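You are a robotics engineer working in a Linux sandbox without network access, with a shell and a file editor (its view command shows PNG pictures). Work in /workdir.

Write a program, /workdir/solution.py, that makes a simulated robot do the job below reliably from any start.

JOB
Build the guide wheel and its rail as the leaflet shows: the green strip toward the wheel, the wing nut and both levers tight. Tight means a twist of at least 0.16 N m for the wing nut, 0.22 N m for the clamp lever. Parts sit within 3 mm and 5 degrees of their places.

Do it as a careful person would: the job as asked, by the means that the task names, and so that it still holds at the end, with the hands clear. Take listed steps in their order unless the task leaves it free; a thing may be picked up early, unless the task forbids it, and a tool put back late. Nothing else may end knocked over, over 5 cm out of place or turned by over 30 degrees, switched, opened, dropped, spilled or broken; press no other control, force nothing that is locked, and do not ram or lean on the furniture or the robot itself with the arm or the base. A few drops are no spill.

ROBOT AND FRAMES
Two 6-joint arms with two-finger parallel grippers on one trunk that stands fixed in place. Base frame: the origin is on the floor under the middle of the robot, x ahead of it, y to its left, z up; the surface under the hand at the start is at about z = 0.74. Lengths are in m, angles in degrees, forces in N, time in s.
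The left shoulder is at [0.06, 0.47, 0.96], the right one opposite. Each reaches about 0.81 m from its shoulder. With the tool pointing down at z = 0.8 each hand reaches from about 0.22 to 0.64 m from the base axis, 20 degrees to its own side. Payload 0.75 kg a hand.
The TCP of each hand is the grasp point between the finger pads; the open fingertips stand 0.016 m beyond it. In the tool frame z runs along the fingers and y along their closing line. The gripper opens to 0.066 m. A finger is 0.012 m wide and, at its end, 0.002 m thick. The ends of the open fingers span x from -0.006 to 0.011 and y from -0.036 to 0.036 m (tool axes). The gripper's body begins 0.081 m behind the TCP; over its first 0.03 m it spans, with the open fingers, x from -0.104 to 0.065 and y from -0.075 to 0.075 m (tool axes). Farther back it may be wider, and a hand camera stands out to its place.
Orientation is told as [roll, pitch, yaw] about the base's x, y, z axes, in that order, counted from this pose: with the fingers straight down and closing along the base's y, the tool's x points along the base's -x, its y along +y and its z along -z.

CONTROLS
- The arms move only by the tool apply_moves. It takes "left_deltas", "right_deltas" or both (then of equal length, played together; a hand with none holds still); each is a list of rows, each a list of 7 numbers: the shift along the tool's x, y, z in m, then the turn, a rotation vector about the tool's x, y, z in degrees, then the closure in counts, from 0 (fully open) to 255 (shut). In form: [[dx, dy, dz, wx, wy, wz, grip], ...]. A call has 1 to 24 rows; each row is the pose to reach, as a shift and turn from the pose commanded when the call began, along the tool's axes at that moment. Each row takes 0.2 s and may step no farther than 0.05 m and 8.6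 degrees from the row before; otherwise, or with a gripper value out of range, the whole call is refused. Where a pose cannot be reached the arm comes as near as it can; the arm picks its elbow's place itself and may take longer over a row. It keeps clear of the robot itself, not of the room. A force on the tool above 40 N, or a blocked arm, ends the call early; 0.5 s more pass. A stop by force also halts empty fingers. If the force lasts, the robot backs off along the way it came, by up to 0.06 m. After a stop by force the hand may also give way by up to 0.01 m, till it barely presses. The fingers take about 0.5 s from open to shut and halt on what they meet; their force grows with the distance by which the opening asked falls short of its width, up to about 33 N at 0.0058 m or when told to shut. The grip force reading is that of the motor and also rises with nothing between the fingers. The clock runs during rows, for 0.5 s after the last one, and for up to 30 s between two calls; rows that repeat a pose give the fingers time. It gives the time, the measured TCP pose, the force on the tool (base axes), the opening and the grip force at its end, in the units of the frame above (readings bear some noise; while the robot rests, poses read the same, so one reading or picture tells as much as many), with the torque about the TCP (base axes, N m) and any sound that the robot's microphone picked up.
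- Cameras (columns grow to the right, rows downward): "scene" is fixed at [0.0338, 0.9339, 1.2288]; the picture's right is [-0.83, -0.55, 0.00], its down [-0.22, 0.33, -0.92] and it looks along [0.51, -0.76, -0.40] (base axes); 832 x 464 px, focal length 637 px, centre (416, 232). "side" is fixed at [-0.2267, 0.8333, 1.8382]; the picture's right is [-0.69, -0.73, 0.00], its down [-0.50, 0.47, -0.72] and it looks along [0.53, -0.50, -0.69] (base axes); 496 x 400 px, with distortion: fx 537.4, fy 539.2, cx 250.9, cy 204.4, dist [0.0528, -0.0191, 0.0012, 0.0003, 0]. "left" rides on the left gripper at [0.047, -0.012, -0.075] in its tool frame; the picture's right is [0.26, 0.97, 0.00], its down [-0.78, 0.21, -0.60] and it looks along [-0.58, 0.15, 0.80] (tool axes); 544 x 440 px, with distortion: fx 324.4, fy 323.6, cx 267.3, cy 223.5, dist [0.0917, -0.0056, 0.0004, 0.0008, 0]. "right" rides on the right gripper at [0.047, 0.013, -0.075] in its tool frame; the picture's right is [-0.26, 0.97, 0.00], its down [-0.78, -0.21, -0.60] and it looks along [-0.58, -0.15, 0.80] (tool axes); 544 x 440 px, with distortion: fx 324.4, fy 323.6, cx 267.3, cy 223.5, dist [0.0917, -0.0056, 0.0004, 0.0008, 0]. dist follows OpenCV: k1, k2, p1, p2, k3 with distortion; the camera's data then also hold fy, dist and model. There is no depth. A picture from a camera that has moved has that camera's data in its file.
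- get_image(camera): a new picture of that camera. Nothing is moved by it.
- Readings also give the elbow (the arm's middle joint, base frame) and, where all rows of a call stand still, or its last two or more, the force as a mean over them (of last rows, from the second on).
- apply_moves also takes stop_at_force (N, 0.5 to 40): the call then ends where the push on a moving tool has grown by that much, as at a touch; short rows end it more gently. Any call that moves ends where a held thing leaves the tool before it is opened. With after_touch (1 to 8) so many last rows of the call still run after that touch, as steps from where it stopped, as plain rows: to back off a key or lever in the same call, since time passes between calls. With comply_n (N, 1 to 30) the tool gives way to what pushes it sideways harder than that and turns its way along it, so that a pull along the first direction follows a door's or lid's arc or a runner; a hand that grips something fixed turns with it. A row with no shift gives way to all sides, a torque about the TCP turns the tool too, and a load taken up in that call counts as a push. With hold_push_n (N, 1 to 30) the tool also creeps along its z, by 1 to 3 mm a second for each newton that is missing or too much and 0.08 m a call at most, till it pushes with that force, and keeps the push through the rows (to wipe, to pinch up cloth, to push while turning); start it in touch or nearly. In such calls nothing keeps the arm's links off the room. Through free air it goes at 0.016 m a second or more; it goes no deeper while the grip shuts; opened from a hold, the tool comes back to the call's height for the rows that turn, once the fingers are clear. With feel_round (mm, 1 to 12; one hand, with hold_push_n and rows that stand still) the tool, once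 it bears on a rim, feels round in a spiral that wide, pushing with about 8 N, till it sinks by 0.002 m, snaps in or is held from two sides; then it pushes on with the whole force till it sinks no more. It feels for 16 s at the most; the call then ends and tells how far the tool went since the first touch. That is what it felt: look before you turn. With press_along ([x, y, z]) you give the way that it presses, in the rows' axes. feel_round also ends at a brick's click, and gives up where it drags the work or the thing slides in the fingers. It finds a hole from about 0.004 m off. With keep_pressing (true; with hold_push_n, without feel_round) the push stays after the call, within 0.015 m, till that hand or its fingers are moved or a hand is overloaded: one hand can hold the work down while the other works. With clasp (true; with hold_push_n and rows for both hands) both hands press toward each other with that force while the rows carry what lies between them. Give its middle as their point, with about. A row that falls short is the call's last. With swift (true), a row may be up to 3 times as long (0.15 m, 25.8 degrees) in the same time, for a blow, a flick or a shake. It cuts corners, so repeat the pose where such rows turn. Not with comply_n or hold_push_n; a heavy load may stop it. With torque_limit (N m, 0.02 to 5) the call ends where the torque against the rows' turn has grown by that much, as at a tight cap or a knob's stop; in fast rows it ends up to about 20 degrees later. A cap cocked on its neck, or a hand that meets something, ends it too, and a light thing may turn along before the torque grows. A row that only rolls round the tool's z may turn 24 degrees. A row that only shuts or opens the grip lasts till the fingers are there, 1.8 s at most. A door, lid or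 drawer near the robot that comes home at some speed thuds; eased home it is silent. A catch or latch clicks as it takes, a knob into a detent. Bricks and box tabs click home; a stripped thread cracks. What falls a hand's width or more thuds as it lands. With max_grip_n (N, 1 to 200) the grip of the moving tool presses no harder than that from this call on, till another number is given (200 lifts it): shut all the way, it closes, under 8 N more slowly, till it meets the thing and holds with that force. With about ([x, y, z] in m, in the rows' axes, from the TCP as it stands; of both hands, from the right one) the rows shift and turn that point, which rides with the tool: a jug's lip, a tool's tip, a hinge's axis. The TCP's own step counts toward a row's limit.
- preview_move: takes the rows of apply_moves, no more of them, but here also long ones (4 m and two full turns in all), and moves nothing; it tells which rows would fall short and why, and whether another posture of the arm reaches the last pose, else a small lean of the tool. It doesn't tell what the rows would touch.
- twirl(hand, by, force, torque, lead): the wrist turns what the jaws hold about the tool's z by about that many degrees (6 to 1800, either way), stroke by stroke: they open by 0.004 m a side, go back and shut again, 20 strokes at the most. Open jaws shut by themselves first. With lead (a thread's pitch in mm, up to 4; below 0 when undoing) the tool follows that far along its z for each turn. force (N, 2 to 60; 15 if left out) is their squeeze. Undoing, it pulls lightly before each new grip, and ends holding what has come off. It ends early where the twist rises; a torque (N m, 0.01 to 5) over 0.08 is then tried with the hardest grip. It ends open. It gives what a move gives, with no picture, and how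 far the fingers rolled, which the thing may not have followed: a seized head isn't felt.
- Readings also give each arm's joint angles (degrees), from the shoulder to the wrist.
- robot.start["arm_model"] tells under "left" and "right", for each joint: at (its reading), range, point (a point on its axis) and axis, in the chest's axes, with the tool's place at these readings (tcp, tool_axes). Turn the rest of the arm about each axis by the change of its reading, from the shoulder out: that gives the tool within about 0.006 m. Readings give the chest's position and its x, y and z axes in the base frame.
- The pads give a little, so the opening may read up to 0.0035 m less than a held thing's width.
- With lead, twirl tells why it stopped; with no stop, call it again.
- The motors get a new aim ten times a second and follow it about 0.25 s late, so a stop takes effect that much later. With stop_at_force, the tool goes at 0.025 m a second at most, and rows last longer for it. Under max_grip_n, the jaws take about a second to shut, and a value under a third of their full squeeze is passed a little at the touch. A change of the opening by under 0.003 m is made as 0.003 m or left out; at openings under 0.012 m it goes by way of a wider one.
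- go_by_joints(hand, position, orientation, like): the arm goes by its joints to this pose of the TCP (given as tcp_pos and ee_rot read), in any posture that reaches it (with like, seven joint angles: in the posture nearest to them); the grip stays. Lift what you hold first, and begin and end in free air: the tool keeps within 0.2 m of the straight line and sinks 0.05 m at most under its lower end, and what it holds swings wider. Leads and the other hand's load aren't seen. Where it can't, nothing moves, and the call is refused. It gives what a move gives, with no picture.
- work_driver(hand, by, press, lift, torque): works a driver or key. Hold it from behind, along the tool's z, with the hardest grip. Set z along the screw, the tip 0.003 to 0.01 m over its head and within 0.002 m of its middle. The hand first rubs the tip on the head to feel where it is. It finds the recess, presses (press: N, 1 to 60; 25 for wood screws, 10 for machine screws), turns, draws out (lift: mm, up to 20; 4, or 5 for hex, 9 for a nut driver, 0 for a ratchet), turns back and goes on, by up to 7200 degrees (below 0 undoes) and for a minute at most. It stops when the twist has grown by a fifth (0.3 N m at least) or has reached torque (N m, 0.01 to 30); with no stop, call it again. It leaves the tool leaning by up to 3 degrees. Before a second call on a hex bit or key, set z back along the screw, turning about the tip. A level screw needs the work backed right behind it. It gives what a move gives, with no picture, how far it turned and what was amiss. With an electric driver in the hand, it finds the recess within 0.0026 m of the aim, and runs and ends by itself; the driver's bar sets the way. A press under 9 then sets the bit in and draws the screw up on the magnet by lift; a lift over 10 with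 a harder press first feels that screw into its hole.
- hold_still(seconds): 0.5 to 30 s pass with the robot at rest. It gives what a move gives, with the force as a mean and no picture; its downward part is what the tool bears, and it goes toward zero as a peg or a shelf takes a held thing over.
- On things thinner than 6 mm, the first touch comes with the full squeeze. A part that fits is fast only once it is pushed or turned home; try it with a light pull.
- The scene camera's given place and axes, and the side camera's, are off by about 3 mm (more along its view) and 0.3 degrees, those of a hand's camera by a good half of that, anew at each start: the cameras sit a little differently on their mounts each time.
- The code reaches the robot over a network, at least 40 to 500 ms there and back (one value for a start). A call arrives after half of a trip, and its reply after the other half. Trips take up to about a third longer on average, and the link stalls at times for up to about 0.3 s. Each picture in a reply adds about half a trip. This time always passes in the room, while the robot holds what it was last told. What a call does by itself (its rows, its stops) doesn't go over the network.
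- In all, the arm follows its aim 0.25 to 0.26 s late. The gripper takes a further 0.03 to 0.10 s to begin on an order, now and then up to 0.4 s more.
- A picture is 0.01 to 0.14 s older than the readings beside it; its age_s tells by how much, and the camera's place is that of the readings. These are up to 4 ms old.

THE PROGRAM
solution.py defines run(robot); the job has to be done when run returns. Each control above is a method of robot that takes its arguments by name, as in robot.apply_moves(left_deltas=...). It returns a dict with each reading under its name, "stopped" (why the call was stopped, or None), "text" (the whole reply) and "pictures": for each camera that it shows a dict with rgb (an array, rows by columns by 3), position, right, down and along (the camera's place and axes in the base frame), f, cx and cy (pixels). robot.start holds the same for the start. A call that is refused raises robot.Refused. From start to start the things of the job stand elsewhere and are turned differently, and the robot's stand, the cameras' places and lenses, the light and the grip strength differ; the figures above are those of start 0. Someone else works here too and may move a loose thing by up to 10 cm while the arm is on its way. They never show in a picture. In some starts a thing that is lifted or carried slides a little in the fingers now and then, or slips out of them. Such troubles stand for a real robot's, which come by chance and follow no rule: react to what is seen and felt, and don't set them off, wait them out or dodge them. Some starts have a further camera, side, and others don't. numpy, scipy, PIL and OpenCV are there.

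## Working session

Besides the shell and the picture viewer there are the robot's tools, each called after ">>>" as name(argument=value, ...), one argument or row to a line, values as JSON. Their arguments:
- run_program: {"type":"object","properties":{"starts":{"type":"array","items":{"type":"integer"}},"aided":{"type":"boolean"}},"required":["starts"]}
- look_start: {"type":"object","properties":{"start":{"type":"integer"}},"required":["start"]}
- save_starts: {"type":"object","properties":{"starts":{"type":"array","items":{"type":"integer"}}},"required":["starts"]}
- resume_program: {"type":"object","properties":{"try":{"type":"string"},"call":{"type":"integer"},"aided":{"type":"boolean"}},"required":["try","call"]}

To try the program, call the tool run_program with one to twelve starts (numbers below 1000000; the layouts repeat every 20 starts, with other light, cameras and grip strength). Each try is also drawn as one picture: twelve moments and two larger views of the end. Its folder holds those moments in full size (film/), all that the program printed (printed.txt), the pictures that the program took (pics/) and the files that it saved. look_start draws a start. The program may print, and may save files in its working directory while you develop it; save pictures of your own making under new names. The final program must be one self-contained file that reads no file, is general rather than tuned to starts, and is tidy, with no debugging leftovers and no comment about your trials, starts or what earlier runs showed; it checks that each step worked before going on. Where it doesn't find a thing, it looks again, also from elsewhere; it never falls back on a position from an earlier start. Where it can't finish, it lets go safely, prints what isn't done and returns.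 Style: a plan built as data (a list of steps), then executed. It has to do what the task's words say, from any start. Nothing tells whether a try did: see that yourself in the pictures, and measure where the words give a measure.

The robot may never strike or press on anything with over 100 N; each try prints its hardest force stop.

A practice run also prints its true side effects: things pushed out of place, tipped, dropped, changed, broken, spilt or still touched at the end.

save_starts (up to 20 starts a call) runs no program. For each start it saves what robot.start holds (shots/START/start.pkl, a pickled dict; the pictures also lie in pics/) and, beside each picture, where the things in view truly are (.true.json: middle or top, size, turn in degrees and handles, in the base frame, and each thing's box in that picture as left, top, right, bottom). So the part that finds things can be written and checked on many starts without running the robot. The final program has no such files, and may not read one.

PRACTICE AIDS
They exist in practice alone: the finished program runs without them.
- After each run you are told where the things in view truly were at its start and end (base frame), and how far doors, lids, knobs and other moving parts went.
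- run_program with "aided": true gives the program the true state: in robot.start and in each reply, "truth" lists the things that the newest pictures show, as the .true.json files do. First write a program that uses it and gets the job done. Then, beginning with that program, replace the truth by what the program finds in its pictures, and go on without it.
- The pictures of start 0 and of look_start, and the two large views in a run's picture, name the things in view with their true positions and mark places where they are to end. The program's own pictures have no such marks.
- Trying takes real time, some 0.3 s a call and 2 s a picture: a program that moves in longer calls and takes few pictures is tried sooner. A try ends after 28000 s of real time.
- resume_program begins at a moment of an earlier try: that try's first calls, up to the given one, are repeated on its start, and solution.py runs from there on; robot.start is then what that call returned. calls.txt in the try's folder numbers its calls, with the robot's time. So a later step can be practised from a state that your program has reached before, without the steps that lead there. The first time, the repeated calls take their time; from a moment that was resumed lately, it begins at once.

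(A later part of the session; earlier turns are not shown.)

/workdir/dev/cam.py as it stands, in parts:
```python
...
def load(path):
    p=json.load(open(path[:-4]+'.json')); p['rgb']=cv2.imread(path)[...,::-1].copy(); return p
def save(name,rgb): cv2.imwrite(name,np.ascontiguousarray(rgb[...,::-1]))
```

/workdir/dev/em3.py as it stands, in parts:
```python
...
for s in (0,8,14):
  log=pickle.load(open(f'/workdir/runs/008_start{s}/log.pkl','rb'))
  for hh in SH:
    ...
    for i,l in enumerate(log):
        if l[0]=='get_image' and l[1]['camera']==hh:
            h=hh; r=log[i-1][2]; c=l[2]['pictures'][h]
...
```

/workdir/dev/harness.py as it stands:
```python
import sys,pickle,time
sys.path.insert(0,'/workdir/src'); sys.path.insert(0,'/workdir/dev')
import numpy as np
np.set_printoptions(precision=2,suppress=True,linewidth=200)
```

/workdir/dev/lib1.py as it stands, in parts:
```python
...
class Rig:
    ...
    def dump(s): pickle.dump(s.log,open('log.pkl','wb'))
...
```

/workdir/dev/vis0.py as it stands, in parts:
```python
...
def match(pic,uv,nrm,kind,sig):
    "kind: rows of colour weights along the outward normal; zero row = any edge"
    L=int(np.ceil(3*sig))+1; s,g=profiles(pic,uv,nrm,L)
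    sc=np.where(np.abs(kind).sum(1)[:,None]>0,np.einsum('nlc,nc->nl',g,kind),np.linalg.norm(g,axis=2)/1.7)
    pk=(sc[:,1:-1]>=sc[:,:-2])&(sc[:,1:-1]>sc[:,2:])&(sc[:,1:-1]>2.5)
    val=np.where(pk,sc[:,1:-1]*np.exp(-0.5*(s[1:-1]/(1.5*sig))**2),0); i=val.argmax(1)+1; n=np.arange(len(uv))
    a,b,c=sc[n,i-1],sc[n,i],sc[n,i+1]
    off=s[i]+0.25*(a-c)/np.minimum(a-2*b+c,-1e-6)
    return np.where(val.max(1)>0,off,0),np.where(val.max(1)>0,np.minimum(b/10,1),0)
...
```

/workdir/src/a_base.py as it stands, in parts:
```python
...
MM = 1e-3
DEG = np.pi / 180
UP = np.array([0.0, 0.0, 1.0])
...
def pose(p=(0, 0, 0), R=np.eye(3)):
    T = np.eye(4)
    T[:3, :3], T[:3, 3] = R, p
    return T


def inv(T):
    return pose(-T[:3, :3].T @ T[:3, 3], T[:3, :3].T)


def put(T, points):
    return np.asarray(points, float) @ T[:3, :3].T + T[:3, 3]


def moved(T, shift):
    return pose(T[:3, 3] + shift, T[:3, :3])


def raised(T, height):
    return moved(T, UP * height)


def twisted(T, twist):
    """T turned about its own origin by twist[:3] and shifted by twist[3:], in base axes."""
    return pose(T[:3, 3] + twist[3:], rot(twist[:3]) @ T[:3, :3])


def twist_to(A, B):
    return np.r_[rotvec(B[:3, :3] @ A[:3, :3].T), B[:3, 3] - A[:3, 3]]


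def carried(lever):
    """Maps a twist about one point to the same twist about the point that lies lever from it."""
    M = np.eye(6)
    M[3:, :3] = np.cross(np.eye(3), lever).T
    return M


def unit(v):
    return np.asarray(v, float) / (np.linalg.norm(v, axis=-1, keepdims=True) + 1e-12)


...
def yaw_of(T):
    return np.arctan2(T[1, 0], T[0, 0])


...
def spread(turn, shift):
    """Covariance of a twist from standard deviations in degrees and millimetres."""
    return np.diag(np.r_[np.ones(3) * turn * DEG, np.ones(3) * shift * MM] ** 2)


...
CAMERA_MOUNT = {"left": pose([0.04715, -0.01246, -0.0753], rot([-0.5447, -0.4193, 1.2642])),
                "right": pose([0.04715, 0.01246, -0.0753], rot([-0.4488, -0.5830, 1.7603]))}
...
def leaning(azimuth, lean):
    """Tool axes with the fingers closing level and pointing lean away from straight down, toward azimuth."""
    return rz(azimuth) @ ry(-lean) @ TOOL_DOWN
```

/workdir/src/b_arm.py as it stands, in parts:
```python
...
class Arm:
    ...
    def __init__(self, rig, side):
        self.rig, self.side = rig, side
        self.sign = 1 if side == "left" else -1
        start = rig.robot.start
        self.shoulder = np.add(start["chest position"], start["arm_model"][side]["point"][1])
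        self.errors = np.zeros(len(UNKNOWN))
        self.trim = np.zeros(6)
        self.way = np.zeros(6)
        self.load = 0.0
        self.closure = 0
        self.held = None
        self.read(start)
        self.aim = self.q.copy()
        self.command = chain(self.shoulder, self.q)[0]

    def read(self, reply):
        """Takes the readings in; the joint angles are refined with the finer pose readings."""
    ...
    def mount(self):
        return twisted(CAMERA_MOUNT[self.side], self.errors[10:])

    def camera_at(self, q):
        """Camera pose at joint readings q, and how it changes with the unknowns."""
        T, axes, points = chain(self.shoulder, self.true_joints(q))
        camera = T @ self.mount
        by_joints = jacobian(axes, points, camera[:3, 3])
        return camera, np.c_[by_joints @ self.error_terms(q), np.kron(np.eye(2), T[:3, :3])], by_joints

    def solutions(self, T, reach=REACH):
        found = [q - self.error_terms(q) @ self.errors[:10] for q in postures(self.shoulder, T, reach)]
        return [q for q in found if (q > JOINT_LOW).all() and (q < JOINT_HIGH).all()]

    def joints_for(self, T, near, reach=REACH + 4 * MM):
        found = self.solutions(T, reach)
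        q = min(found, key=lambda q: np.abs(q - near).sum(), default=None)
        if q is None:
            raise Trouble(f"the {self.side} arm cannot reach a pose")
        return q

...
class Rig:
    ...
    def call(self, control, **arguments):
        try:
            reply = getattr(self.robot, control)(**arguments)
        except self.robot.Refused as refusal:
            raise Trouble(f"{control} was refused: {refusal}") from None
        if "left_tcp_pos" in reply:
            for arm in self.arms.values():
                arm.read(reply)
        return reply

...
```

```bash
cd /workdir; cat > src/c_vision.py <<'E'
from b_arm import *  # DEV


# ---------------------------------------------------------------- pictures and edge models

# Points of one finger in tool axes, y counted from its inner face: tip corners, inner edge, outer edge.
FINGER = np.array([[8.8, 0, 15.9], [-1.0, -0.2, 15.6], [-24.3, 6.2, -50], [8.8, 1.5, 15.9], [17.8, 22.4, -30]]) * MM
KNUCKLE = np.array([[25, 60, -60], [-28, 60, -60], [-28, 7, -60], [29, 32, -42]]) * MM


class Shot:
    """A picture with its camera's pose and lens, and the pixels that the fingers hide."""

    def __init__(self, picture, camera=None):
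        self.rgb = np.ascontiguousarray(picture["rgb"])
        self.image = cv2.GaussianBlur(self.rgb.astype(np.float32), (0, 0), 0.7)
        self.hidden = np.zeros(self.rgb.shape[:2], np.uint8)
        self.focal = np.array([picture["f"], picture.get("fy", picture["f"])], float)
        self.centre = np.array([picture["cx"], picture["cy"]], float)
        self.lens = np.array(picture.get("dist", np.zeros(5)), float)
        if camera is None:
            u, _, v = np.linalg.svd(np.array([picture["right"], picture["down"], picture["along"]], float).T)
            camera = pose(picture["position"], u @ v)
        self.camera = camera

    def project(self, points):
        """Pixels of points; those behind the camera or far aside land outside the picture."""
        local = put(inv(self.camera), points)
        xy = local[..., :2] / np.maximum(local[..., 2:], 1e-4)
        xy /= np.maximum(np.linalg.norm(xy, axis=-1, keepdims=True) / 2.5, 1)
        x, y, r = xy[..., 0], xy[..., 1], (xy ** 2).sum(-1)
        k1, k2, p1, p2, k3 = self.lens
        bent = np.stack([2 * p1 * x * y + p2 * (r + 2 * x * x), p1 * (r + 2 * y * y) + 2 * p2 * x * y], -1)
        return (xy * (1 + r * (k1 + r * (k2 + r * k3)))[..., None] + bent) * self.focal + self.centre

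    def hide_fingers(self, tool, opening):
        for side in (1, -1):
            corners = (np.vstack([FINGER, KNUCKLE]) + [0, opening / 2, 0]) * [1, side, 1]
            steps = np.linspace(0, 1, 12)[:, None, None, None]
            pixels = self.project(put(tool, corners * steps + corners[:, None] * (1 - steps)))
            cv2.fillConvexPoly(self.hidden, cv2.convexHull(pixels.reshape(-1, 2).round().astype(np.int32)), 1)
        self.hidden = cv2.dilate(self.hidden, np.ones((7, 7), np.uint8))

    def colours(self, pixels):
        """Colours at a two-dimensional array of pixels, and which of them are in view."""
        u, v = pixels[..., 0].astype(np.float32), pixels[..., 1].astype(np.float32)
        return (cv2.remap(self.image, u, v, cv2.INTER_LINEAR, borderMode=cv2.BORDER_REPLICATE),
                cv2.remap(self.hidden, u, v, cv2.INTER_NEAREST, borderValue=1) == 0)

    def edges_near(self, pixels, normals, keys, sigma):
        """Offsets along the normals to the places where the key colours fall off, and how clear they are."""
        span = np.ceil(3 * sigma.max()) + 2
        steps = np.arange(-span, span + 0.1, 0.5)
        lines = pixels[:, None] + steps[:, None] * normals[:, None]
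        aside = 1.5 * normals[:, None, ::-1] * [1, -1]
        colour, seen = self.colours(lines)
        colour = (colour + self.colours(lines + aside)[0] + self.colours(lines - aside)[0]) / 3
        level = np.einsum("nlc,nc->nl", colour, keys)
        fall, steps = level[:, :-2] - level[:, 2:], steps[2:-2]
        before, here, after = fall[:, :-2], fall[:, 1:-1], fall[:, 2:]
        peak = (here >= before) & (here > after) & (here > 1.5) & seen[:, 1:-3] & seen[:, 3:-1]
        merit = peak * here * np.exp(-0.5 * (steps / (1.5 * sigma[:, None])) ** 2)
        best = np.arange(len(pixels)), merit.argmax(1)
        a, b, c = before[best], here[best], after[best]
        offset = steps[best[1]] + 0.25 * (a - c) / np.minimum(a - 2 * b + c, -1e-6)
        found = merit[best] > 0
        return np.where(found, offset, 0), found * np.minimum(b / 8, 1)


def circle(radius, corners=72):
    a = np.arange(corners) * 2 * np.pi / corners
    return radius * np.c_[np.cos(a), np.sin(a)]


def rectangle(x0, x1, y0, y1):
    return np.array([[x0, y0], [x1, y0], [x1, y1], [x0, y1]], float)


class Prism:
    """A convex outline (mm, anticlockwise) drawn out along z, perhaps with bevelled rims and a bore.

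    lines names the edges worth matching; key weighs the colours so that the prism is the brighter side.
    """

    def __init__(self, corners, low, high, lines="", key=(1, 0, 0), bore=0, bevel=0, crease=45, at=np.eye(4)):
        self.corners = np.array(corners, float) * MM
        self.low, self.high, self.bore, self.bevel = low * MM, high * MM, bore * MM, bevel * MM
        self.lines, self.key, self.crease, self.at = lines.split(), np.array(key, float), crease * DEG, at
        sides = np.roll(self.corners, -1, 0) - self.corners
        self.along = unit(sides)
        self.outward = self.along[:, ::-1] * [1, -1]
        self.ends = np.cumsum(np.linalg.norm(sides, axis=1))

    def hides(self, points, eye):
        """Which points are hidden from the eye by this prism."""
        points, eye = put(inv(self.at), points), put(inv(self.at), eye)
        rays = eye - points
        normals = np.vstack([np.c_[self.outward, np.zeros(len(self.outward))], UP, -UP])
        room = np.r_[(self.outward * self.corners).sum(1), self.high, -self.low] - 0.2 * MM - points @ normals.T
        rate = rays @ normals.T + 1e-12
        enter = np.where(rate < 0, room / rate, 0).max(1)
        leave = np.where(rate > 0, room / rate, 1).min(1)
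        radii = [np.linalg.norm((points + t[:, None] * rays)[:, :2], axis=1) for t in (enter, leave)]
        return (enter < leave) & (np.maximum(*radii) > self.bore)

    def edges(self, eye, spacing):
        """Points on the edges that show from the eye, and their directions with the prism on their left."""
        eye, frame, low, high = put(inv(self.at), eye), self.at, self.low, self.high
        count = max(int(self.ends[-1] / spacing), 24)
        way = (np.arange(count) + 0.5) * self.ends[-1] / count
        i = np.searchsorted(self.ends, way)
        outward, along = self.outward[i], np.c_[self.along[i], np.zeros(count)]
        base = np.roll(self.corners, -1, 0)[i] - self.along[i] * (self.ends[i] - way)[:, None]
        facing = ((eye[:2] - base) * outward).sum(1)
        found = []

        def rim(cap, up, slope, chosen, turn):
            xy = base + self.bevel * (np.sin(slope) - 1)[:, None] * outward
            found.append((np.c_[xy, cap + up * self.bevel * (np.cos(slope) - 1)][chosen], turn * along[chosen]))

        for cap, up in ((high, 1), (low, -1)):
            above = up * (eye[2] - cap)
            view = np.arctan2(facing, above)
            if above > 0 and "rim" in self.lines:
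                rim(cap, up, view + np.pi / 2, facing < 0, up)
            if above > 0 and "crease" in self.lines:
                rim(cap, up, np.full(count, self.crease), facing > 0, up)
            if above < 0 and "foot" in self.lines:
                rim(cap, up, view - np.pi / 2, facing > 0, -up)
            if above > 0 and "bore" in self.lines:
                ring = circle(1, max(int(2 * np.pi * self.bore / spacing), 20))
                found.append((np.c_[self.bore * ring, np.full(len(ring), cap)],
                              up * np.c_[ring[:, 1], -ring[:, 0], np.zeros(len(ring))]))
        if "sides" in self.lines:
            front = 1 * (((eye[:2] - self.corners) * self.outward).sum(1) > 0)
            count = max(int((high - low) / spacing), 3)
            heights = low + self.bevel + (high - low - 2 * self.bevel) * (np.arange(count) + 0.5) / count
            for corner, change in zip(self.corners, np.roll(front, 1) - front):
                if change:
                    found.append((np.c_[np.tile(corner, (count, 1)), heights], np.tile(change * UP, (count, 1))))
        return [(put(frame, points), directions @ frame[:3, :3].T) for points, directions in found]


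def outline(shape, T, eye, others=()):
    """Edge points, directions and key colours of a shape at pose T, without what it or other things hide."""
    local = put(inv(T), eye)
    spacing = 0.015 * np.linalg.norm(local)
    rows = [np.zeros((0, 9))]
    for prism in shape:
        found = prism.edges(local, spacing)
        if found:
            points, directions = map(np.vstack, zip(*found))
            shown = np.ones(len(points), bool)
            for other in shape:
                if other is not prism:
                    shown &= ~other.hides(points, local)
            rows.append(np.c_[put(T, points), directions @ T[:3, :3].T, np.tile(prism.key, (len(points), 1))][shown])
    rows = np.vstack(rows)
    for other_shape, place in others:
        for prism in other_shape:
            rows = rows[~prism.hides(put(inv(place), rows[:, :3]), put(inv(place), eye))]
    return rows[:, :3], rows[:, 3:6], rows[:, 6:]


def match(shot, points, directions, keys, sigma):
    """For the model points in view: which they are, pixels per metre across the edge, offsets and weights."""
    pixels = shot.project(points)
    seen = np.flatnonzero(shot.colours(pixels[None])[1][0]) if len(points) else []
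    if len(seen) == 0:
        return np.zeros(0, int), np.zeros((0, 3)), np.zeros(0), np.zeros(0)
    pixels = pixels[seen]
    slopes = (shot.project(points[seen, None] + 1e-5 * np.eye(3)) - pixels[:, None]) / 1e-5
    normals = unit(np.einsum("nk,nkp->np", directions[seen], slopes))[:, ::-1] * [-1, 1]
    offset, clear = shot.edges_near(pixels, normals, keys[seen], np.full(len(seen), float(sigma)))
    return seen, np.einsum("np,nkp->nk", normals, slopes), offset, clear / (1 + (offset / sigma) ** 2) ** 2


class Fit:
    """The pose of a shape that matches a picture best, given a guess and its covariance."""

    def __init__(self, shot, shape, guess, covariance, search, others=(), start=None):
        self.pose, prior = guess if start is None else start, np.linalg.inv(covariance)
        for sigma in np.r_[np.geomspace(max(search, 1), 1, 2 + int(2.5 * np.log(max(search, 1)))), 0.8]:
            points, directions, keys = outline(shape, self.pose, shot.camera[:3, 3], others)
            seen, slopes, offset, weight = match(shot, points, directions, keys, sigma)
            J = np.c_[np.cross(points[seen] - self.pose[:3, 3], slopes), slopes]
            weighted = J.T * weight / max(sigma, 1) ** 2
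            self.information = weighted @ J
            self.covariance = np.linalg.inv(self.information + prior)
            step = self.covariance @ (weighted @ offset + prior @ twist_to(self.pose, guess))
            self.pose = twisted(self.pose, step)
        self.count, self.support = len(seen), weight.sum()
        self.score = self.support / max(self.count, 12)
E
cat > dev/viz.py <<'E'
from harness import *
from c_vision import *
import glob,os,json
from cam import load,save
def draw(shot,items,s=2,sigma=1):
    im=cv2.resize(shot.rgb,None,fx=s,fy=s,interpolation=cv2.INTER_CUBIC)
    for shape,T in items:
        P,D,K=outline(shape,T,shot.camera[:3,3]); seen,sl,off,w=match(shot,P,D,K,sigma)
        for p,ww in zip(shot.project(P[seen]),w): cv2.circle(im,tuple(((p+.5)*s*16-8).astype(int)),16,(0,255,255) if ww>.3 else (255,0,255),-1,cv2.LINE_AA,4)
    return im
def sheet(ims,cols,name='/workdir/out/a.png'):
    ims=list(ims)
    while len(ims)%cols: ims.append(ims[0]*0)
    save(name,np.vstack([np.hstack(ims[k:k+cols]) for k in range(0,len(ims),cols)]))
def picfiles(run): return [f for f in sorted(glob.glob(f'/workdir/runs/{run}/pics/*.png'),key=lambda x:int(os.path.basename(x).split('_')[0])) if not os.path.basename(f).startswith('000_')]
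class Fake:
    Refused=Exception
    def __init__(s,start): s.start=start
E
cat > /tmp/t1.py <<'E'
import sys; sys.path.insert(0,'/workdir/dev')
from viz import *
import cam
ims=[]
for f,g in zip(picfiles('009_start0'),[.066,.0494,.0329,.0163,0,.066]*2):
    h='left' if 'left' in f else 'right'; sh=Shot(load(f),CAMERA_MOUNT[h]); sh.hide_fingers(np.eye(4),g)
    im=(255*(sh.rgb/255.)**.5).astype(np.uint8); im[...,0][sh.hidden>0]=200; ims.append(im[::2,::2])
sheet(ims,6)
E
python3 /tmp/t1.py
```

```text
(no output)
```

View /workdir/out/a.png

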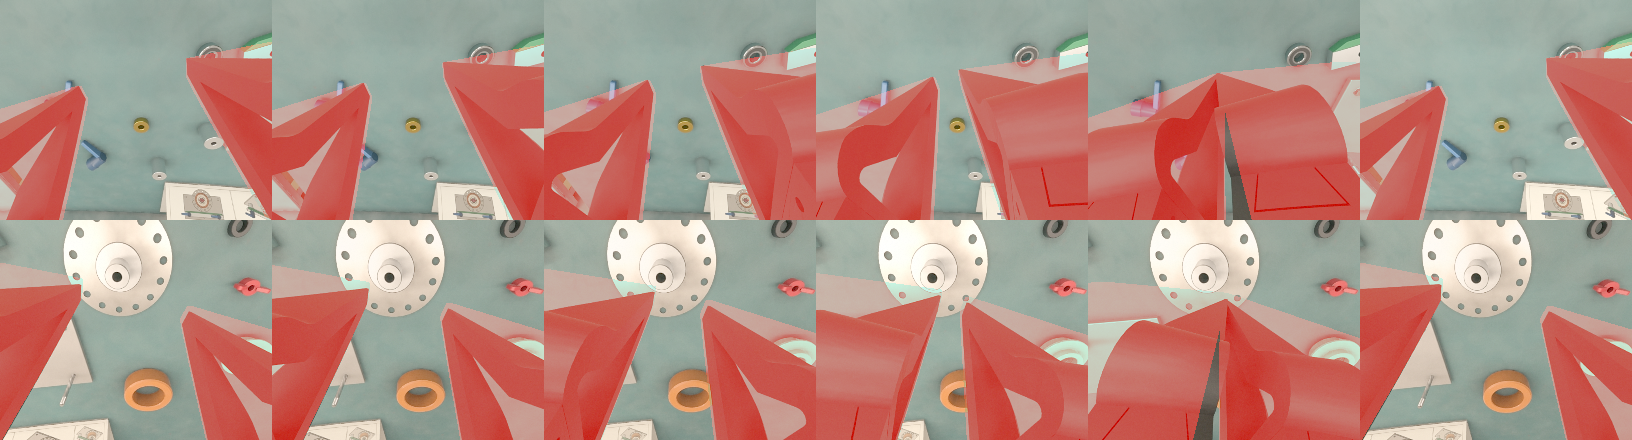

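```bash
cd /workdir; sed -i 's/KNUCKLE = .*/KNUCKLE = np.array([[19, 60, -60], [-28, 60, -60], [-28, 7, -60], [25, 28, -42]]) * MM/' src/c_vision.py
cat > src/d_calibration.py <<'E'
from c_vision import *  # DEV


# ---------------------------------------------------------------- calibration on the base plate

BENCH = 0.74
# The plate's frame stands on the bench under the axle, with x toward the studs.
PLATE = [Prism(rectangle(-34.5, 134.3, -149.4, 149.4), 0, 8, "rim crease", bevel=1.5, crease=90)]
STUDS = {"left": np.array([105.1, 115.1, 0]) * MM, "right": np.array([105.1, -115.1, 0]) * MM}


class FingerEdges:
    """The edges of both open fingers, in the tool's frame."""
    key = np.full(3, -0.4)

    def edges(self, eye, spacing):
        found = []
        for side in (1, -1):
            a, b, inner, c, outer = (FINGER + [0, JAW / 2, 0]) * [1, side, 1]
            for start, end, count in ((a, b, 6), (b, inner, 20), ((c + outer) / 2, c, 12)):
                points = start + np.outer((np.arange(count) + 0.5) / count, end - start)
                found.append((points, np.tile(side * unit(end - start), (count, 1))))
        return found


def overhead(shot, xs, ys, z):
    """The picture laid on a level plane: colours, and what is in view, by x and y."""
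    grid = np.stack([*np.meshgrid(xs, ys, indexing="ij"), np.full((len(xs), len(ys)), z)], -1)
    return shot.colours(shot.project(grid))


def bench_coloured(colour):
    red, green, blue = np.moveaxis(colour, -1, 0)
    return (red < 0.86 * green) & (blue > 0.82 * green) & (blue < 1.2 * green)


def plate_guess(shot):
    """Rough pose of the plate: a pale rectangle of its size with bench all round it."""
    xs, ys = np.arange(0.1, 1.0, 0.004), np.arange(-0.6, 0.6, 0.004)
    colour, seen = overhead(shot, xs, ys, BENCH + 8 * MM)
    pale = (colour[..., 0] > 0.9 * colour[..., 1]) & (colour[..., 2] > 0.7 * colour[..., 1]) & (colour.sum(-1) > 200)
    evidence = ((1.0 * pale - bench_coloured(colour)) * seen).astype(np.float32)
    cells = np.stack([*np.mgrid[-55:56, -55:56], np.zeros((111, 111))], -1) * 4
    best = (-np.inf, None)
    for yaw in np.arange(-30, 31, 6) * DEG:
        beyond = (np.abs(cells @ rz(yaw))[..., :2] - [85, 150]).max(-1)
        weights = np.select([beyond < 0, beyond < 24], [0.5, -1]).astype(np.float32)
        merit = cv2.filter2D(evidence, -1, weights, borderType=cv2.BORDER_CONSTANT) / np.abs(weights).sum()
        i, j = np.unravel_index(merit.argmax(), merit.shape)
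        if merit[i, j] > best[0]:
            best = merit[i, j], pose([xs[i], ys[j], BENCH] - rz(yaw)[:, 0] * 0.05, rz(yaw))
    return best


class Calibration:
    """Estimates the errors of both arms and the plate's pose together, from all sightings."""

    def __init__(self, arms, plate):
        self.arms, self.first_guess = arms, plate
        size = len(UNKNOWN)
        self.slots = {side: slice(i * size, (i + 1) * size) for i, side in enumerate(HANDS)}
        self.prior = np.r_[UNKNOWN, UNKNOWN, 10 * DEG, 0.05, 0.05, 0.01]
        self.values = np.zeros(len(self.prior))
        self.covariance = np.diag(self.prior ** 2)
        self.sightings = []

    @property
    def plate(self):
        return twisted(self.first_guess, np.r_[0, 0, self.values[-4:]])

    def view(self, arm, q):
        """The camera's pose, the thing that it is checked on, and how their mismatch varies with the unknowns."""
        J = np.zeros((6, len(self.values)))
        if q is None:
            J[:, self.slots[arm.side]][:, 10:] = carried(-arm.mount[:3, 3])
            return arm.mount, np.eye(4), J, spread(0.05, 0.15)
        camera, by_errors, by_joints = arm.camera_at(q)
        across = carried(self.plate[:3, 3] - camera[:3, 3])
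        J[:, self.slots[arm.side]], J[2:, -4:] = across @ by_errors, -np.eye(4)
        scatter = by_joints @ by_joints.T * (0.03 * DEG) ** 2 + spread(0.03, 0.1)
        return camera, self.plate, J, across @ scatter @ across.T

    def doubt(self, arm, q):
        """Covariance of the plate's pose as the camera would see it."""
        _, _, J, scatter = self.view(arm, q)
        return J @ self.covariance @ J.T + scatter

    def add(self, arm, q, camera, fit):
        """Takes in a sighting of the plate at joint readings q, or of the fingers if q is None."""
        noise = np.linalg.inv(fit.information + np.linalg.inv(spread(20, 100)))
        self.sightings.append((arm, q, inv(camera) @ fit.pose, noise))
        for turn in range(5):
            H, b = np.diag(self.prior ** -2), -self.values / self.prior ** 2
            for arm, q, relative, noise in self.sightings:
                camera, thing, J, scatter = self.view(arm, q)
                miss, weight = twist_to(thing, camera @ relative), np.linalg.inv(noise + scatter)
                if turn > 1:
                    weight /= 1 + miss @ weight @ miss / 20
                H, b = H + J.T @ weight @ J, b - J.T @ weight @ miss
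            self.covariance = np.linalg.inv(H)
            self.values = self.values + self.covariance @ b
            for side, slot in self.slots.items():
                self.arms[side].errors = self.values[slot]

    def check_fingers(self, arm, picture):
        shot = Shot(picture, arm.mount)
        fit = Fit(shot, [FingerEdges()], np.eye(4), self.doubt(arm, None), 12)
        if fit.score > 0.5:
            self.add(arm, None, shot.camera, fit)
        return fit

    def check_plate(self, arm, shot, others=()):
        doubt = self.doubt(arm, arm.q)
        fit = Fit(shot, PLATE, self.plate, doubt, np.clip(1500 * np.sqrt(np.trace(doubt[3:, 3:])), 3, 16), others)
        if fit.score < 0.7:
            fit = max(fit, Fit(shot, PLATE, self.plate, doubt, 12, others, plate_guess(shot)[1]), key=lambda f: f.support)
        if fit.score > 0.65 and fit.count > 40:
            self.add(arm, arm.q.copy(), shot.camera, fit)
        return fit
E
cat > /tmp/t1.py <<'E'
import sys; sys.path.insert(0,'/workdir/dev')
from viz import *
from d_calibration import *
import cam
ax=pickle.load(open('/workdir/dev/axles.pkl','rb')); ims=[]
for s in range(20):
    st=cam.start(s); rig=Rig(Fake(st)); o=[]
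    m,G=plate_guess(Shot(st['pictures']['scene'])); cal=Calibration(rig.arms,G)
    o.append('scene %.2f %s'%(m,np.r_[(G[:2,3]-ax[s])*1e3,yaw_of(G)/DEG].round()))
    for h,arm in rig.arms.items():
        p=st['pictures'][h]; f=cal.check_fingers(arm,p)
        sh=Shot(p,arm.camera_at(arm.q)[0]); sh.hide_fingers(arm.tool,JAW); m,G=plate_guess(sh); g=cal.check_plate(arm,sh)
        o.append('| %.2f %s %.2f %s  %.2f %d'%(f.score,(arm.errors[13:]*1e3).round(1),m,np.r_[(G[:2,3]-ax[s])*1e3,yaw_of(G)/DEG].round(),g.score,g.count))
        ims.append(draw(sh,[(PLATE,g.pose)],1))
    print(s,*o)
sheet([i[::2,::2] for i in ims],8)
E
time python3 /tmp/t1.py
```

```text
0 scene 0.78 [ 0. -2.  0.] | 0.95 [ 1.8 -0.6  1.1] 0.37 [-169.  211.  -30.]  0.95 26 | 0.96 [-0.8  0.1 -0.9] 0.49 [-44.  21.   6.]  0.99 75
1 scene 0.85 [-4.  9.  0.] | 0.96 [-2.8  0.5  4.7] 0.45 [-80. 378.  -6.]  0.97 51 | 0.95 [ 1.4  0.9 -0.7] 0.51 [-44. -40.   6.]  0.98 61
2 scene 0.86 [-1. -6.  0.] | 0.96 [ 2.4  0.4 -3.2] 0.27 [-107.  263.  -30.]  0.92 16 | 0.95 [-2.9  0.1  1.9] 0.53 [ 7. -9. -6.]  0.98 98
3 scene 0.77 [ 3. -1.  0.] | 0.96 [ 2.1 -2.3 -0.7] 0.28 [-5.  6.  6.]  0.96 52 | 0.91 [-0.1 -0.5  0.3] 0.62 [-5. -3. -6.]  0.97 99
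4 scene 0.75 [-6. -4.  0.] | 0.94 [ 1.3 -0.   0.3] 0.37 [-84. 376. -18.]  0.95 32 | 0.89 [-0.9  0.1  0.5] 0.64 [10.  4.  0.]  0.97 127
5 scene 0.90 [-1.  5.  0.] | 0.92 [-0.4 -0.1  1.7] 0.48 [291. 100.   6.]  0.96 50 | 0.94 [-0.3 -0.3  1.6] 0.59 [ 11. -11.   0.]  0.98 98
6 scene 0.85 [-4.  4.  0.] | 0.96 [ 0.6 -0.7 -0.2] 0.48 [-4. -4.  0.]  0.99 63 | 0.96 [ 2.8  1.  -1.5] 0.57 [-3. 15.  6.]  0.98 97
7 scene 0.80 [-1.  5.  0.] | 0.96 [ 0.8  0.5 -1.1] 0.44 [311.  93.   0.]  0.97 63 | 0.94 [ 0.  -0.6 -0.7] 0.62 [-17. -16.   6.]  0.97 132
8 scene 0.80 [-9. -6.  0.] | 0.94 [-1.8  0.9  1. ] 0.43 [267. 157.   6.]  0.71 73 | 0.95 [-2.1  0.2  1.9] 0.67 [-5.  2.  0.]  0.65 101
9 scene 0.69 [-5.  8.  0.] | 0.96 [-0.  -1.4  0.6] 0.30 [-9. -8.  0.]  0.98 46 | 0.95 [ 1.8  1.1 -1.3] 0.72 [-13.  -8.   0.]  0.98 135
10 scene 0.57 [-4.  8.  0.] | 0.96 [-1.2  0.1 -0.2] 0.48 [308.  96.   0.]  0.83 68 | 0.96 [ 1.  -0.1  0.3] 0.49 [  24. -100.    0.]  0.99 84
11 scene 0.77 [ 0. -5.  0.] | 0.94 [-0.4  0.4 -0.4] 0.37 [-52. 171.  24.]  0.97 34 | 0.95 [ 2.1  0.4 -1.5] 0.72 [-16.  -1.   0.]  0.98 135
12 scene 0.71 [-1.  4.  0.] | 0.96 [-1.7 -1.   1.4] 0.42 [431. 168.   0.]  0.98 26 | 0.96 [-1.8 -2.   0.9] 0.74 [ -1. -20.   0.]  0.98 107
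13 scene 0.77 [ 9. -9.  0.] | 0.96 [ 2.2 -1.   0.6] 0.49 [302. 109.  12.]  0.97 86 | 0.97 [ 1.5 -1.3 -1.2] 0.60 [-11.   3.   0.]  0.98 108
14 scene 0.85 [-3.  2.  0.] | 0.95 [-0.8  0.3 -0.7] 0.41 [293.  94.   0.]  0.98 54 | 0.96 [-1.   1.2  2.1] 0.44 [305. -38.   0.]  0.96 69
15 scene 0.74 [-7.  7.  0.] | 0.93 [-1.4 -0.5  0.4] 0.44 [385. 183.   0.]  0.89 18 | 0.96 [-2.8 -1.4  0.8] 0.54 [  9. -17.   0.]  0.96 88
16 scene 0.87 [-3.  8.  0.] | 0.95 [ 0.5  0.6 -1.7] 0.45 [233. 188.   0.]  0.99 45 | 0.97 [-1.3  1.3 -1.4] 0.57 [ 21. -12.   0.]  0.99 94
17 scene 0.64 [  4. -14.   0.] | 0.96 [-0.2  0.4  0.1] 0.45 [256. 145.   6.]  0.98 86 | 0.95 [-0.   0.2 -0.1] 0.50 [ 8.  8. -6.]  0.98 72
18 scene 0.80 [ 1. -3.  0.] | 0.94 [ 0.4  1.2 -2.4] 0.43 [-59. 405. -24.]  0.99 45 | 0.96 [ 0.8 -1.1 -1.2] 0.52 [-11.   5.   0.]  0.96 85
19 scene 0.69 [12.  9.  0.] | 0.91 [ 0.4 -0.2 -0.6] 0.58 [341.  71.   6.]  0.98 58 | 0.89 [-1.1 -0.9  0.8] 0.50 [ 52. -15.   0.]  0.97 94
real	0m8.828s
user	0m8.579s
sys	0m0.328s
```

```bash
cd /workdir; python3 - <<'E'
s=open('src/d_calibration.py').read()
s=s.replace('''def plate_guess(shot):
    """Rough pose of the plate: a pale rectangle of its size with bench all round it."""''','''def plate_guess(shot, near=None):
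    """Merit and rough pose of the plate: a pale rectangle of its size with bench all round it."""''')
s=s.replace('''        i, j = np.unravel''','''        if near is not None:
            merit *= np.hypot(xs[:, None] - 0.05 - near[0], ys - near[1]) < 0.1
        i, j = np.unravel''')
s=s.replace('''            fit = max(fit, Fit(shot, PLATE, self.plate, doubt, 12, others, plate_guess(shot)[1]), key=lambda f: f.support)
''','''            again = Fit(shot, PLATE, self.plate, doubt, 12, others, plate_guess(shot, self.plate[:3, 3])[1])
            fit = again if again.support > fit.support else fit
''')
s=s.replace("best = (-np.inf, None)","best = (-np.inf, np.eye(4))")
open('src/d_calibration.py','w').write(s)
E
cat > /tmp/t2.py <<'E'
import sys; sys.path.insert(0,'/workdir/dev')
from viz import *
from d_calibration import *
import cam
for s in (0,8,14):
  log=pickle.load(open(f'/workdir/runs/008_start{s}/log.pkl','rb')); F=picfiles(f'008_start{s}'); V={'left':[],'right':[]}; k=0
  for i,l in enumerate(log):
    if l[0]=='get_image': V[l[1]['camera']].append((log[i-1][2],load(F[k]))); k+=1
  for n in (4,7,12):
    st=cam.start(s); rig=Rig(Fake(st)); cal=Calibration(rig.arms,plate_guess(Shot(st['pictures']['scene']))[1]); sc=[]
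    def shot(h,v):
        arm=rig.arms[h]; arm.read(v[0]); sh=Shot(v[1],arm.camera_at(arm.q)[0]); sh.hide_fingers(arm.tool,JAW); return arm,sh
    for h,arm in rig.arms.items():
        cal.check_fingers(arm,st['pictures'][h])
        for v in V[h][:2*n:2][:n] if n<12 else V[h][::2]+V[h][1:2]: sc.append(cal.check_plate(*shot(h,v)).score)
    E=[]
    for h in V:
        for v in V[h][3::2]:
            arm,sh=shot(h,v); f=Fit(sh,PLATE,cal.plate,spread(1,3),4); tip=[0,0,.1]
            E.append(np.r_[twist_to(cal.plate,f.pose)[:3]/DEG,(put(f.pose,tip)-put(cal.plate,tip))*1e3])
    print(s,n,'min score %.2f'%min(sc),np.sqrt(np.mean(np.square(E),0)),cal.plate[:3,3]*1e3,round(yaw_of(cal.plate)/DEG,2),np.sqrt(np.diag(cal.covariance))[-3:]*1e3)
E
time python3 /tmp/t2.py
```

```text
0 4 min score 0.90 [0.18 0.16 0.11 0.69 1.6  0.89] [525.03  43.77 744.44] 0.75 [1.35 1.62 1.58]
0 7 min score 0.86 [0.13 0.2  0.11 0.31 0.39 0.65] [527.66  45.88 743.48] 0.94 [0.65 0.77 1.05]
0 12 min score 0.75 [0.12 0.19 0.1  0.29 0.42 0.49] [527.84  45.62 743.14] 0.94 [0.49 0.6  0.74]
8 4 min score 0.92 [0.1  0.16 0.08 1.1  0.59 0.92] [ 534.   -106.97  741.53] 0.29 [1.49 2.21 1.67]
8 7 min score 0.88 [0.07 0.13 0.06 0.64 0.36 0.57] [ 533.39 -107.93  741.26] 0.09 [0.85 1.05 0.9 ]
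8 12 min score 0.87 [0.07 0.13 0.07 0.57 0.3  0.48] [ 532.5  -107.83  741.28] 0.05 [0.62 0.76 0.69]
14 4 min score 0.92 [0.09 0.12 0.06 0.49 0.32 0.69] [483.53  89.07 741.04] -0.09 [1.34 1.38 1.29]
14 7 min score 0.92 [0.09 0.13 0.05 0.46 0.29 0.62] [483.16  89.4  741.46] -0.1 [0.89 0.93 1.  ]
14 12 min score 0.90 [0.1  0.12 0.05 0.36 0.27 0.58] [482.92  89.65 741.88] -0.11 [0.61 0.7  0.64]
real	0m25.061s
user	0m24.760s
sys	0m0.344s
```

```bash
cd /workdir; cat > dev/xp.py <<'E'
"experiment helpers"
from harness import *
from d_calibration import *
import json,os
def snap(arm):
    arm.rig.call('hold_still',seconds=0.5)
    p=arm.rig.call('get_image',camera=arm.side)['pictures'][arm.side]
    sh=Shot(p,arm.camera_at(arm.q)[0]); sh.hide_fingers(arm.tool,arm.opening); sh.picture=p; sh.tool=arm.tool; sh.q=arm.q.copy(); sh.side=arm.side; sh.opening=arm.opening
    return sh
def bearing_of(arm,p): d=p[:2]-arm.shoulder[:2]; return np.arctan2(d[1],d[0])
def viewpoint(arm,target,az,lean,roll,dist,ray=(-.36,0,.93)):
    R=leaning(bearing_of(arm,target)+az*DEG,lean*DEG)@rz(roll*DEG)
    return pose(target-R@(arm.mount[:3,3]*[1,0,1]+dist*unit(ray)),R)
def goto(arm,T):
    arm.go(arm.joints_for(T,arm.q))
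def park(arm): goto(arm,pose([.3,arm.sign*.45,1.0],TOOL_DOWN))
VIEWS=[(0,10,0,.38),(55,25,0,.34),(-55,25,0,.34),(0,30,70,.33),(0,30,-70,.33),(0,40,0,.34),(30,35,-30,.3),(-30,35,30,.3)]
def calibrate(rig):
    st=rig.robot.start; cal=Calibration(rig.arms,plate_guess(Shot(st['pictures']['scene']))[1]); o=[]
    for h,arm in rig.arms.items(): cal.check_fingers(arm,st['pictures'][h])
    park(rig.arms['right'])
    for h,arm in rig.arms.items():
        for v in VIEWS:
            T=viewpoint(arm,put(cal.plate,[.05,0,0]),*v); T=raised(T,max(0,.935-T[2,3]))
            for k in range(8):
                if arm.solutions(T): break
                T=moved(T,-.02*unit((T[:3,3]-arm.shoulder)*[1,1,0]))
            else: o.append('skip'); continue
            goto(arm,T); f=cal.check_plate(arm,snap(arm)); o.append('%.2f/%d'%(f.score,f.count))
        park(arm)
    print(*o); print(cal.plate[:3,3]*1e3,yaw_of(cal.plate)/DEG)
    return cal
class Counting:
    def __init__(s,robot,n=0): s.__dict__.update(r=robot,n=n,start=robot.start,Refused=robot.Refused,last=None)
    def __getattr__(s,name):
        def f(**k):
            s.n+=1; r=getattr(s.r,name)(**k)
            if 'left_tcp_pos' in r: s.last=r
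            return r
        return f
def checkpoint(rig,name,**things):
    r=rig.robot; rig.call('hold_still',seconds=.5); rig.robot=None
    pickle.dump((r.n,rig,things),open(name+'.pkl','wb')); rig.robot=r; print('checkpoint',name,'call',r.n)
def restore(robot,path):
    n,rig,things=pickle.load(open('/workdir/runs/'+path+'.pkl','rb')); rig.robot=Counting(robot,n); return rig,things
def truth(layout):
    T={}
    for t in json.load(open(f'/workdir/shots/{layout%20}/pics/000_scene.true.json'))['things']: T.setdefault(t['name'].split()[-1],[]).append(t)
    return T
def layout(): return int(os.path.basename(os.getcwd()).split('start')[1].split('_')[0])
E
cat > solution.py <<'E'
import sys; sys.path.insert(0,'/workdir/dev')
from xp import *
def run(robot):
    rig=Rig(Counting(robot)); cal=calibrate(rig); checkpoint(rig,'cal',cal=cal); S=[]
    for h,arm in rig.arms.items():
        for name,ts in truth(layout()).items():
            if (name in('disc','tyre','hub','spacer','nut'))!=(h=='left'): continue
            for t in ts:
                c=np.array(t['centre']); c[2]+=cal.plate[2,3]-.74; big=name in('disc','tyre','hub','rail')
                for az,lean,roll,d in ((0,5,0,.21),(40,25,0,.2),(-40,35,0,.2),(0,40,0,.24),(0,-10,0,.2)):
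                    T=viewpoint(arm,c,az,lean,roll,d+.05*big)
                    if not arm.solutions(T): continue
                    goto(arm,T); sh=snap(arm); S.append((name,t,{k:v for k,v in sh.__dict__.items() if k in('picture','camera','tool','q','side','opening')}))
                goto(arm,raised(arm.tool,.06)) if arm.solutions(raised(arm.tool,.06)) else None
        park(arm)
    pickle.dump((cal.plate,S),open('parts.pkl','wb')); print(len(S))
E
```

```text
(no output)
```

>>> run_program(
  starts=[0,3,6],
)

```text
start 0: the program ran to its end; ended at 328 s after 218 calls; force stops 0; side effects: none; picture: runs/012_start0/film.png
truly, at the start (base frame, m): bronze bush middle [0.598, -0.293, 0.747], turned 45.0 degrees; wheel disc middle [0.427, 0.284, 0.765], turned -8.0 degrees; wheel tyre middle [0.697, 0.314, 0.758], turned 126.0 degrees; wheel hub middle [0.612, 0.506, 0.759], turned -145.0 degrees; ball bearing middle [0.457, -0.197, 0.748], turned 131.0 degrees; black spacer middle [0.392, 0.447, 0.746], turned 92.0 degrees; guide rail middle [0.414, -0.01, 0.748], turned -72.0 degrees; post sleeve middle [0.727, -0.249, 0.761], turned 106.0 degrees; post sleeve middle [0.608, -0.159, 0.761], turned -164.0 degrees; wing nut middle [0.474, 0.481, 0.752], turned 76.0 degrees; clamp lever middle [0.533, -0.444, 0.752], turned 165.0 degrees; clamp lever middle [0.693, -0.415, 0.752], turned -139.0 degrees
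truly, at the end (base frame, m): bronze bush middle [0.598, -0.293, 0.747], turned 45.0 degrees; wheel disc middle [0.427, 0.284, 0.765], turned -8.0 degrees; wheel tyre middle [0.697, 0.314, 0.758], turned 126.0 degrees; wheel hub middle [0.612, 0.506, 0.759], turned -145.0 degrees; ball bearing middle [0.457, -0.197, 0.748], turned 131.0 degrees; black spacer middle [0.392, 0.447, 0.746], turned 92.0 degrees; guide rail middle [0.414, -0.01, 0.748], turned -72.0 degrees; post sleeve middle [0.727, -0.249, 0.761], turned 106.0 degrees; post sleeve middle [0.608, -0.159, 0.761], turned -164.0 degrees; wing nut middle [0.474, 0.481, 0.752], turned 76.0 degrees; clamp lever middle [0.533, -0.444, 0.752], turned 165.0 degrees; clamp lever middle [0.693, -0.415, 0.752], turned -139.0 degrees
0.96/141 0.93/159 0.90/133 0.93/134 0.94/144 0.90/157 0.87/146 0.89/114 0.97/135 0.91/164 0.90/139 0.94/136 0.92/131 0.91/148 0.90/117 0.88/138
[525.7   47.78 743.82] 1.0725991936232315
checkpoint cal call 52
51

start 3: the program ran to its end; ended at 293 s after 229 calls; force stops 0; side effects: none; picture: runs/012_start3/film.png
truly, at the start (base frame, m): bronze bush middle [0.424, -0.431, 0.747], turned -119.0 degrees; wheel disc middle [0.386, 0.396, 0.765], turned -142.0 degrees; wheel tyre middle [0.515, 0.199, 0.758], turned -84.0 degrees; wheel hub middle [0.37, 0.136, 0.759], turned 86.0 degrees; ball bearing middle [0.609, -0.485, 0.748], turned -104.0 degrees; black spacer middle [0.723, 0.282, 0.746], turned -68.0 degrees; guide rail middle [0.397, -0.136, 0.748], turned -92.0 degrees; post sleeve middle [0.34, 0.009, 0.761], turned 96.0 degrees; post sleeve middle [0.335, -0.314, 0.761], turned -66.0 degrees; wing nut middle [0.594, 0.45, 0.752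], turned 103.0 degrees; clamp lever middle [0.52, -0.259, 0.752], turned -166.0 degrees; clamp lever middle [0.51, -0.392, 0.752], turned -60.0 degrees
truly, at the end (base frame, m): bronze bush middle [0.424, -0.431, 0.747], turned -119.0 degrees; wheel disc middle [0.386, 0.396, 0.765], turned -142.0 degrees; wheel tyre middle [0.515, 0.199, 0.758], turned -84.0 degrees; wheel hub middle [0.37, 0.136, 0.759], turned 86.0 degrees; ball bearing middle [0.609, -0.485, 0.748], turned -104.0 degrees; black spacer middle [0.723, 0.282, 0.746], turned -68.0 degrees; guide rail middle [0.397, -0.136, 0.748], turned -92.0 degrees; post sleeve middle [0.34, 0.009, 0.761], turned 96.0 degrees; post sleeve middle [0.335, -0.314, 0.761], turned -66.0 degrees; wing nut middle [0.594, 0.45, 0.752], turned 103.0 degrees; clamp lever middle [0.52, -0.259, 0.752], turned -166.0 degrees; clamp lever middle [0.51, -0.392, 0.752], turned -60.0 degrees
0.96/126 0.96/151 0.90/136 0.93/130 0.92/148 0.94/150 0.93/145 0.88/112 0.96/130 0.87/133 0.93/150 0.92/140 0.88/132 0.86/152 0.88/116 0.93/139
[480.02 -60.45 741.46] -0.23889159860374162
checkpoint cal call 52
55

start 6: the program ran to its end; ended at 345 s after 225 calls; force stops 0; side effects: none; picture: runs/012_start6/film.png
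truly, at the start (base frame, m): bronze bush middle [0.538, -0.392, 0.747], turned -93.0 degrees; wheel disc middle [0.343, 0.253, 0.765], turned -130.0 degrees; wheel tyre middle [0.548, 0.269, 0.758], turned -176.0 degrees; wheel hub middle [0.673, 0.432, 0.759], turned -154.0 degrees; ball bearing middle [0.367, -0.364, 0.748], turned -95.0 degrees; black spacer middle [0.391, 0.467, 0.746], turned 11.0 degrees; guide rail middle [0.487, -0.24, 0.748], turned -2.0 degrees; post sleeve middle [0.658, -0.442, 0.761], turned -178.0 degrees; post sleeve middle [0.463, -0.376, 0.761], turned -100.0 degrees; wing nut middle [0.489, 0.461, 0.752], turned 56.0 degrees; clamp lever middle [0.331, -0.134, 0.752], turned 89.0 degrees; clamp lever middle [0.612, -0.079, 0.752], turned -42.0 degrees
truly, at the end (base frame, m): bronze bush middle [0.538, -0.392, 0.747], turned -93.0 degrees; wheel disc middle [0.343, 0.253, 0.765], turned -130.0 degrees; wheel tyre middle [0.548, 0.269, 0.758], turned -176.0 degrees; wheel hub middle [0.673, 0.432, 0.759], turned -154.0 degrees; ball bearing middle [0.367, -0.364, 0.748], turned -95.0 degrees; black spacer middle [0.391, 0.467, 0.746], turned 11.0 degrees; guide rail middle [0.487, -0.24, 0.748], turned -2.0 degrees; post sleeve middle [0.658, -0.442, 0.761], turned -178.0 degrees; post sleeve middle [0.463, -0.376, 0.761], turned -100.0 degrees; wing nut middle [0.489, 0.461, 0.752], turned 56.0 degrees; clamp lever middle [0.331, -0.134, 0.752], turned 89.0 degrees; clamp lever middle [0.612, -0.079, 0.752], turned -42.0 degrees
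0.96/130 0.95/156 0.90/129 0.90/131 0.93/145 0.95/149 0.93/142 0.90/121 0.97/133 0.91/129 0.94/159 0.93/148 0.91/129 0.89/149 0.90/121 0.93/142
[427.09 -11.87 741.86] -0.38041273820668886
checkpoint cal call 52
53
```

```bash
cd /workdir; cat > dev/pv.py <<'E'
from viz import *
from d_calibration import *
def shots(runs=('012_start0','012_start3','012_start6')):
    out=[]
    for r in runs:
        plate,S=pickle.load(open(f'/workdir/runs/{r}/parts.pkl','rb'))
        for name,t,d in S:
            sh=Shot(d['picture'],d['camera']); sh.hide_fingers(d['tool'],d['opening']); sh.name=name; sh.t=t; sh.run=r; sh.tool=d['tool']
            a=yaw_of(plate); c=rz(a)@np.array(t['centre'])
            g=np.round((rz(-a)@plate[:3,3]-[.03,.04,0])/.05)*.05+[.03,.04,0]; c=put(plate,np.array(t['centre'])-g); c[2]=plate[2,3]
            sh.guess=pose(c,rz(t['yaw']*DEG+a)); out.append(sh)
    return out
def crop(sh,im,c,r,s,size=360):
    u=sh.project(c); h=r*324/np.linalg.norm(c-sh.camera[:3,3])*1.1
    k=size/(2*h*s); M=np.array([[k,0,size/2-k*(u[0]+.5)*s],[0,k,size/2-k*(u[1]+.5)*s]])
    return cv2.warpAffine(im,M,(size,size),flags=cv2.INTER_CUBIC)
E
cat > /tmp/t3.py <<'E'
import sys; sys.path.insert(0,'/workdir/dev')
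from pv import *
S=shots(); ims=[]
for n,r,z in (('bush',.025,.007),('bearing',.025,.007),('spacer',.02,.006),('nut',.03,.012),('sleeve',.035,.02),('hub',.055,.02),('lever',.055,.012)):
    L=[s for s in S if s.name==n]
    for i in np.linspace(0,len(L)-1,7).astype(int): ims.append(crop(L[i],L[i].rgb,put(L[i].guess,[0,0,z]),r,1,280))
sheet(ims,7)
E
python3 /tmp/t3.py
```

```text
(no output)
```

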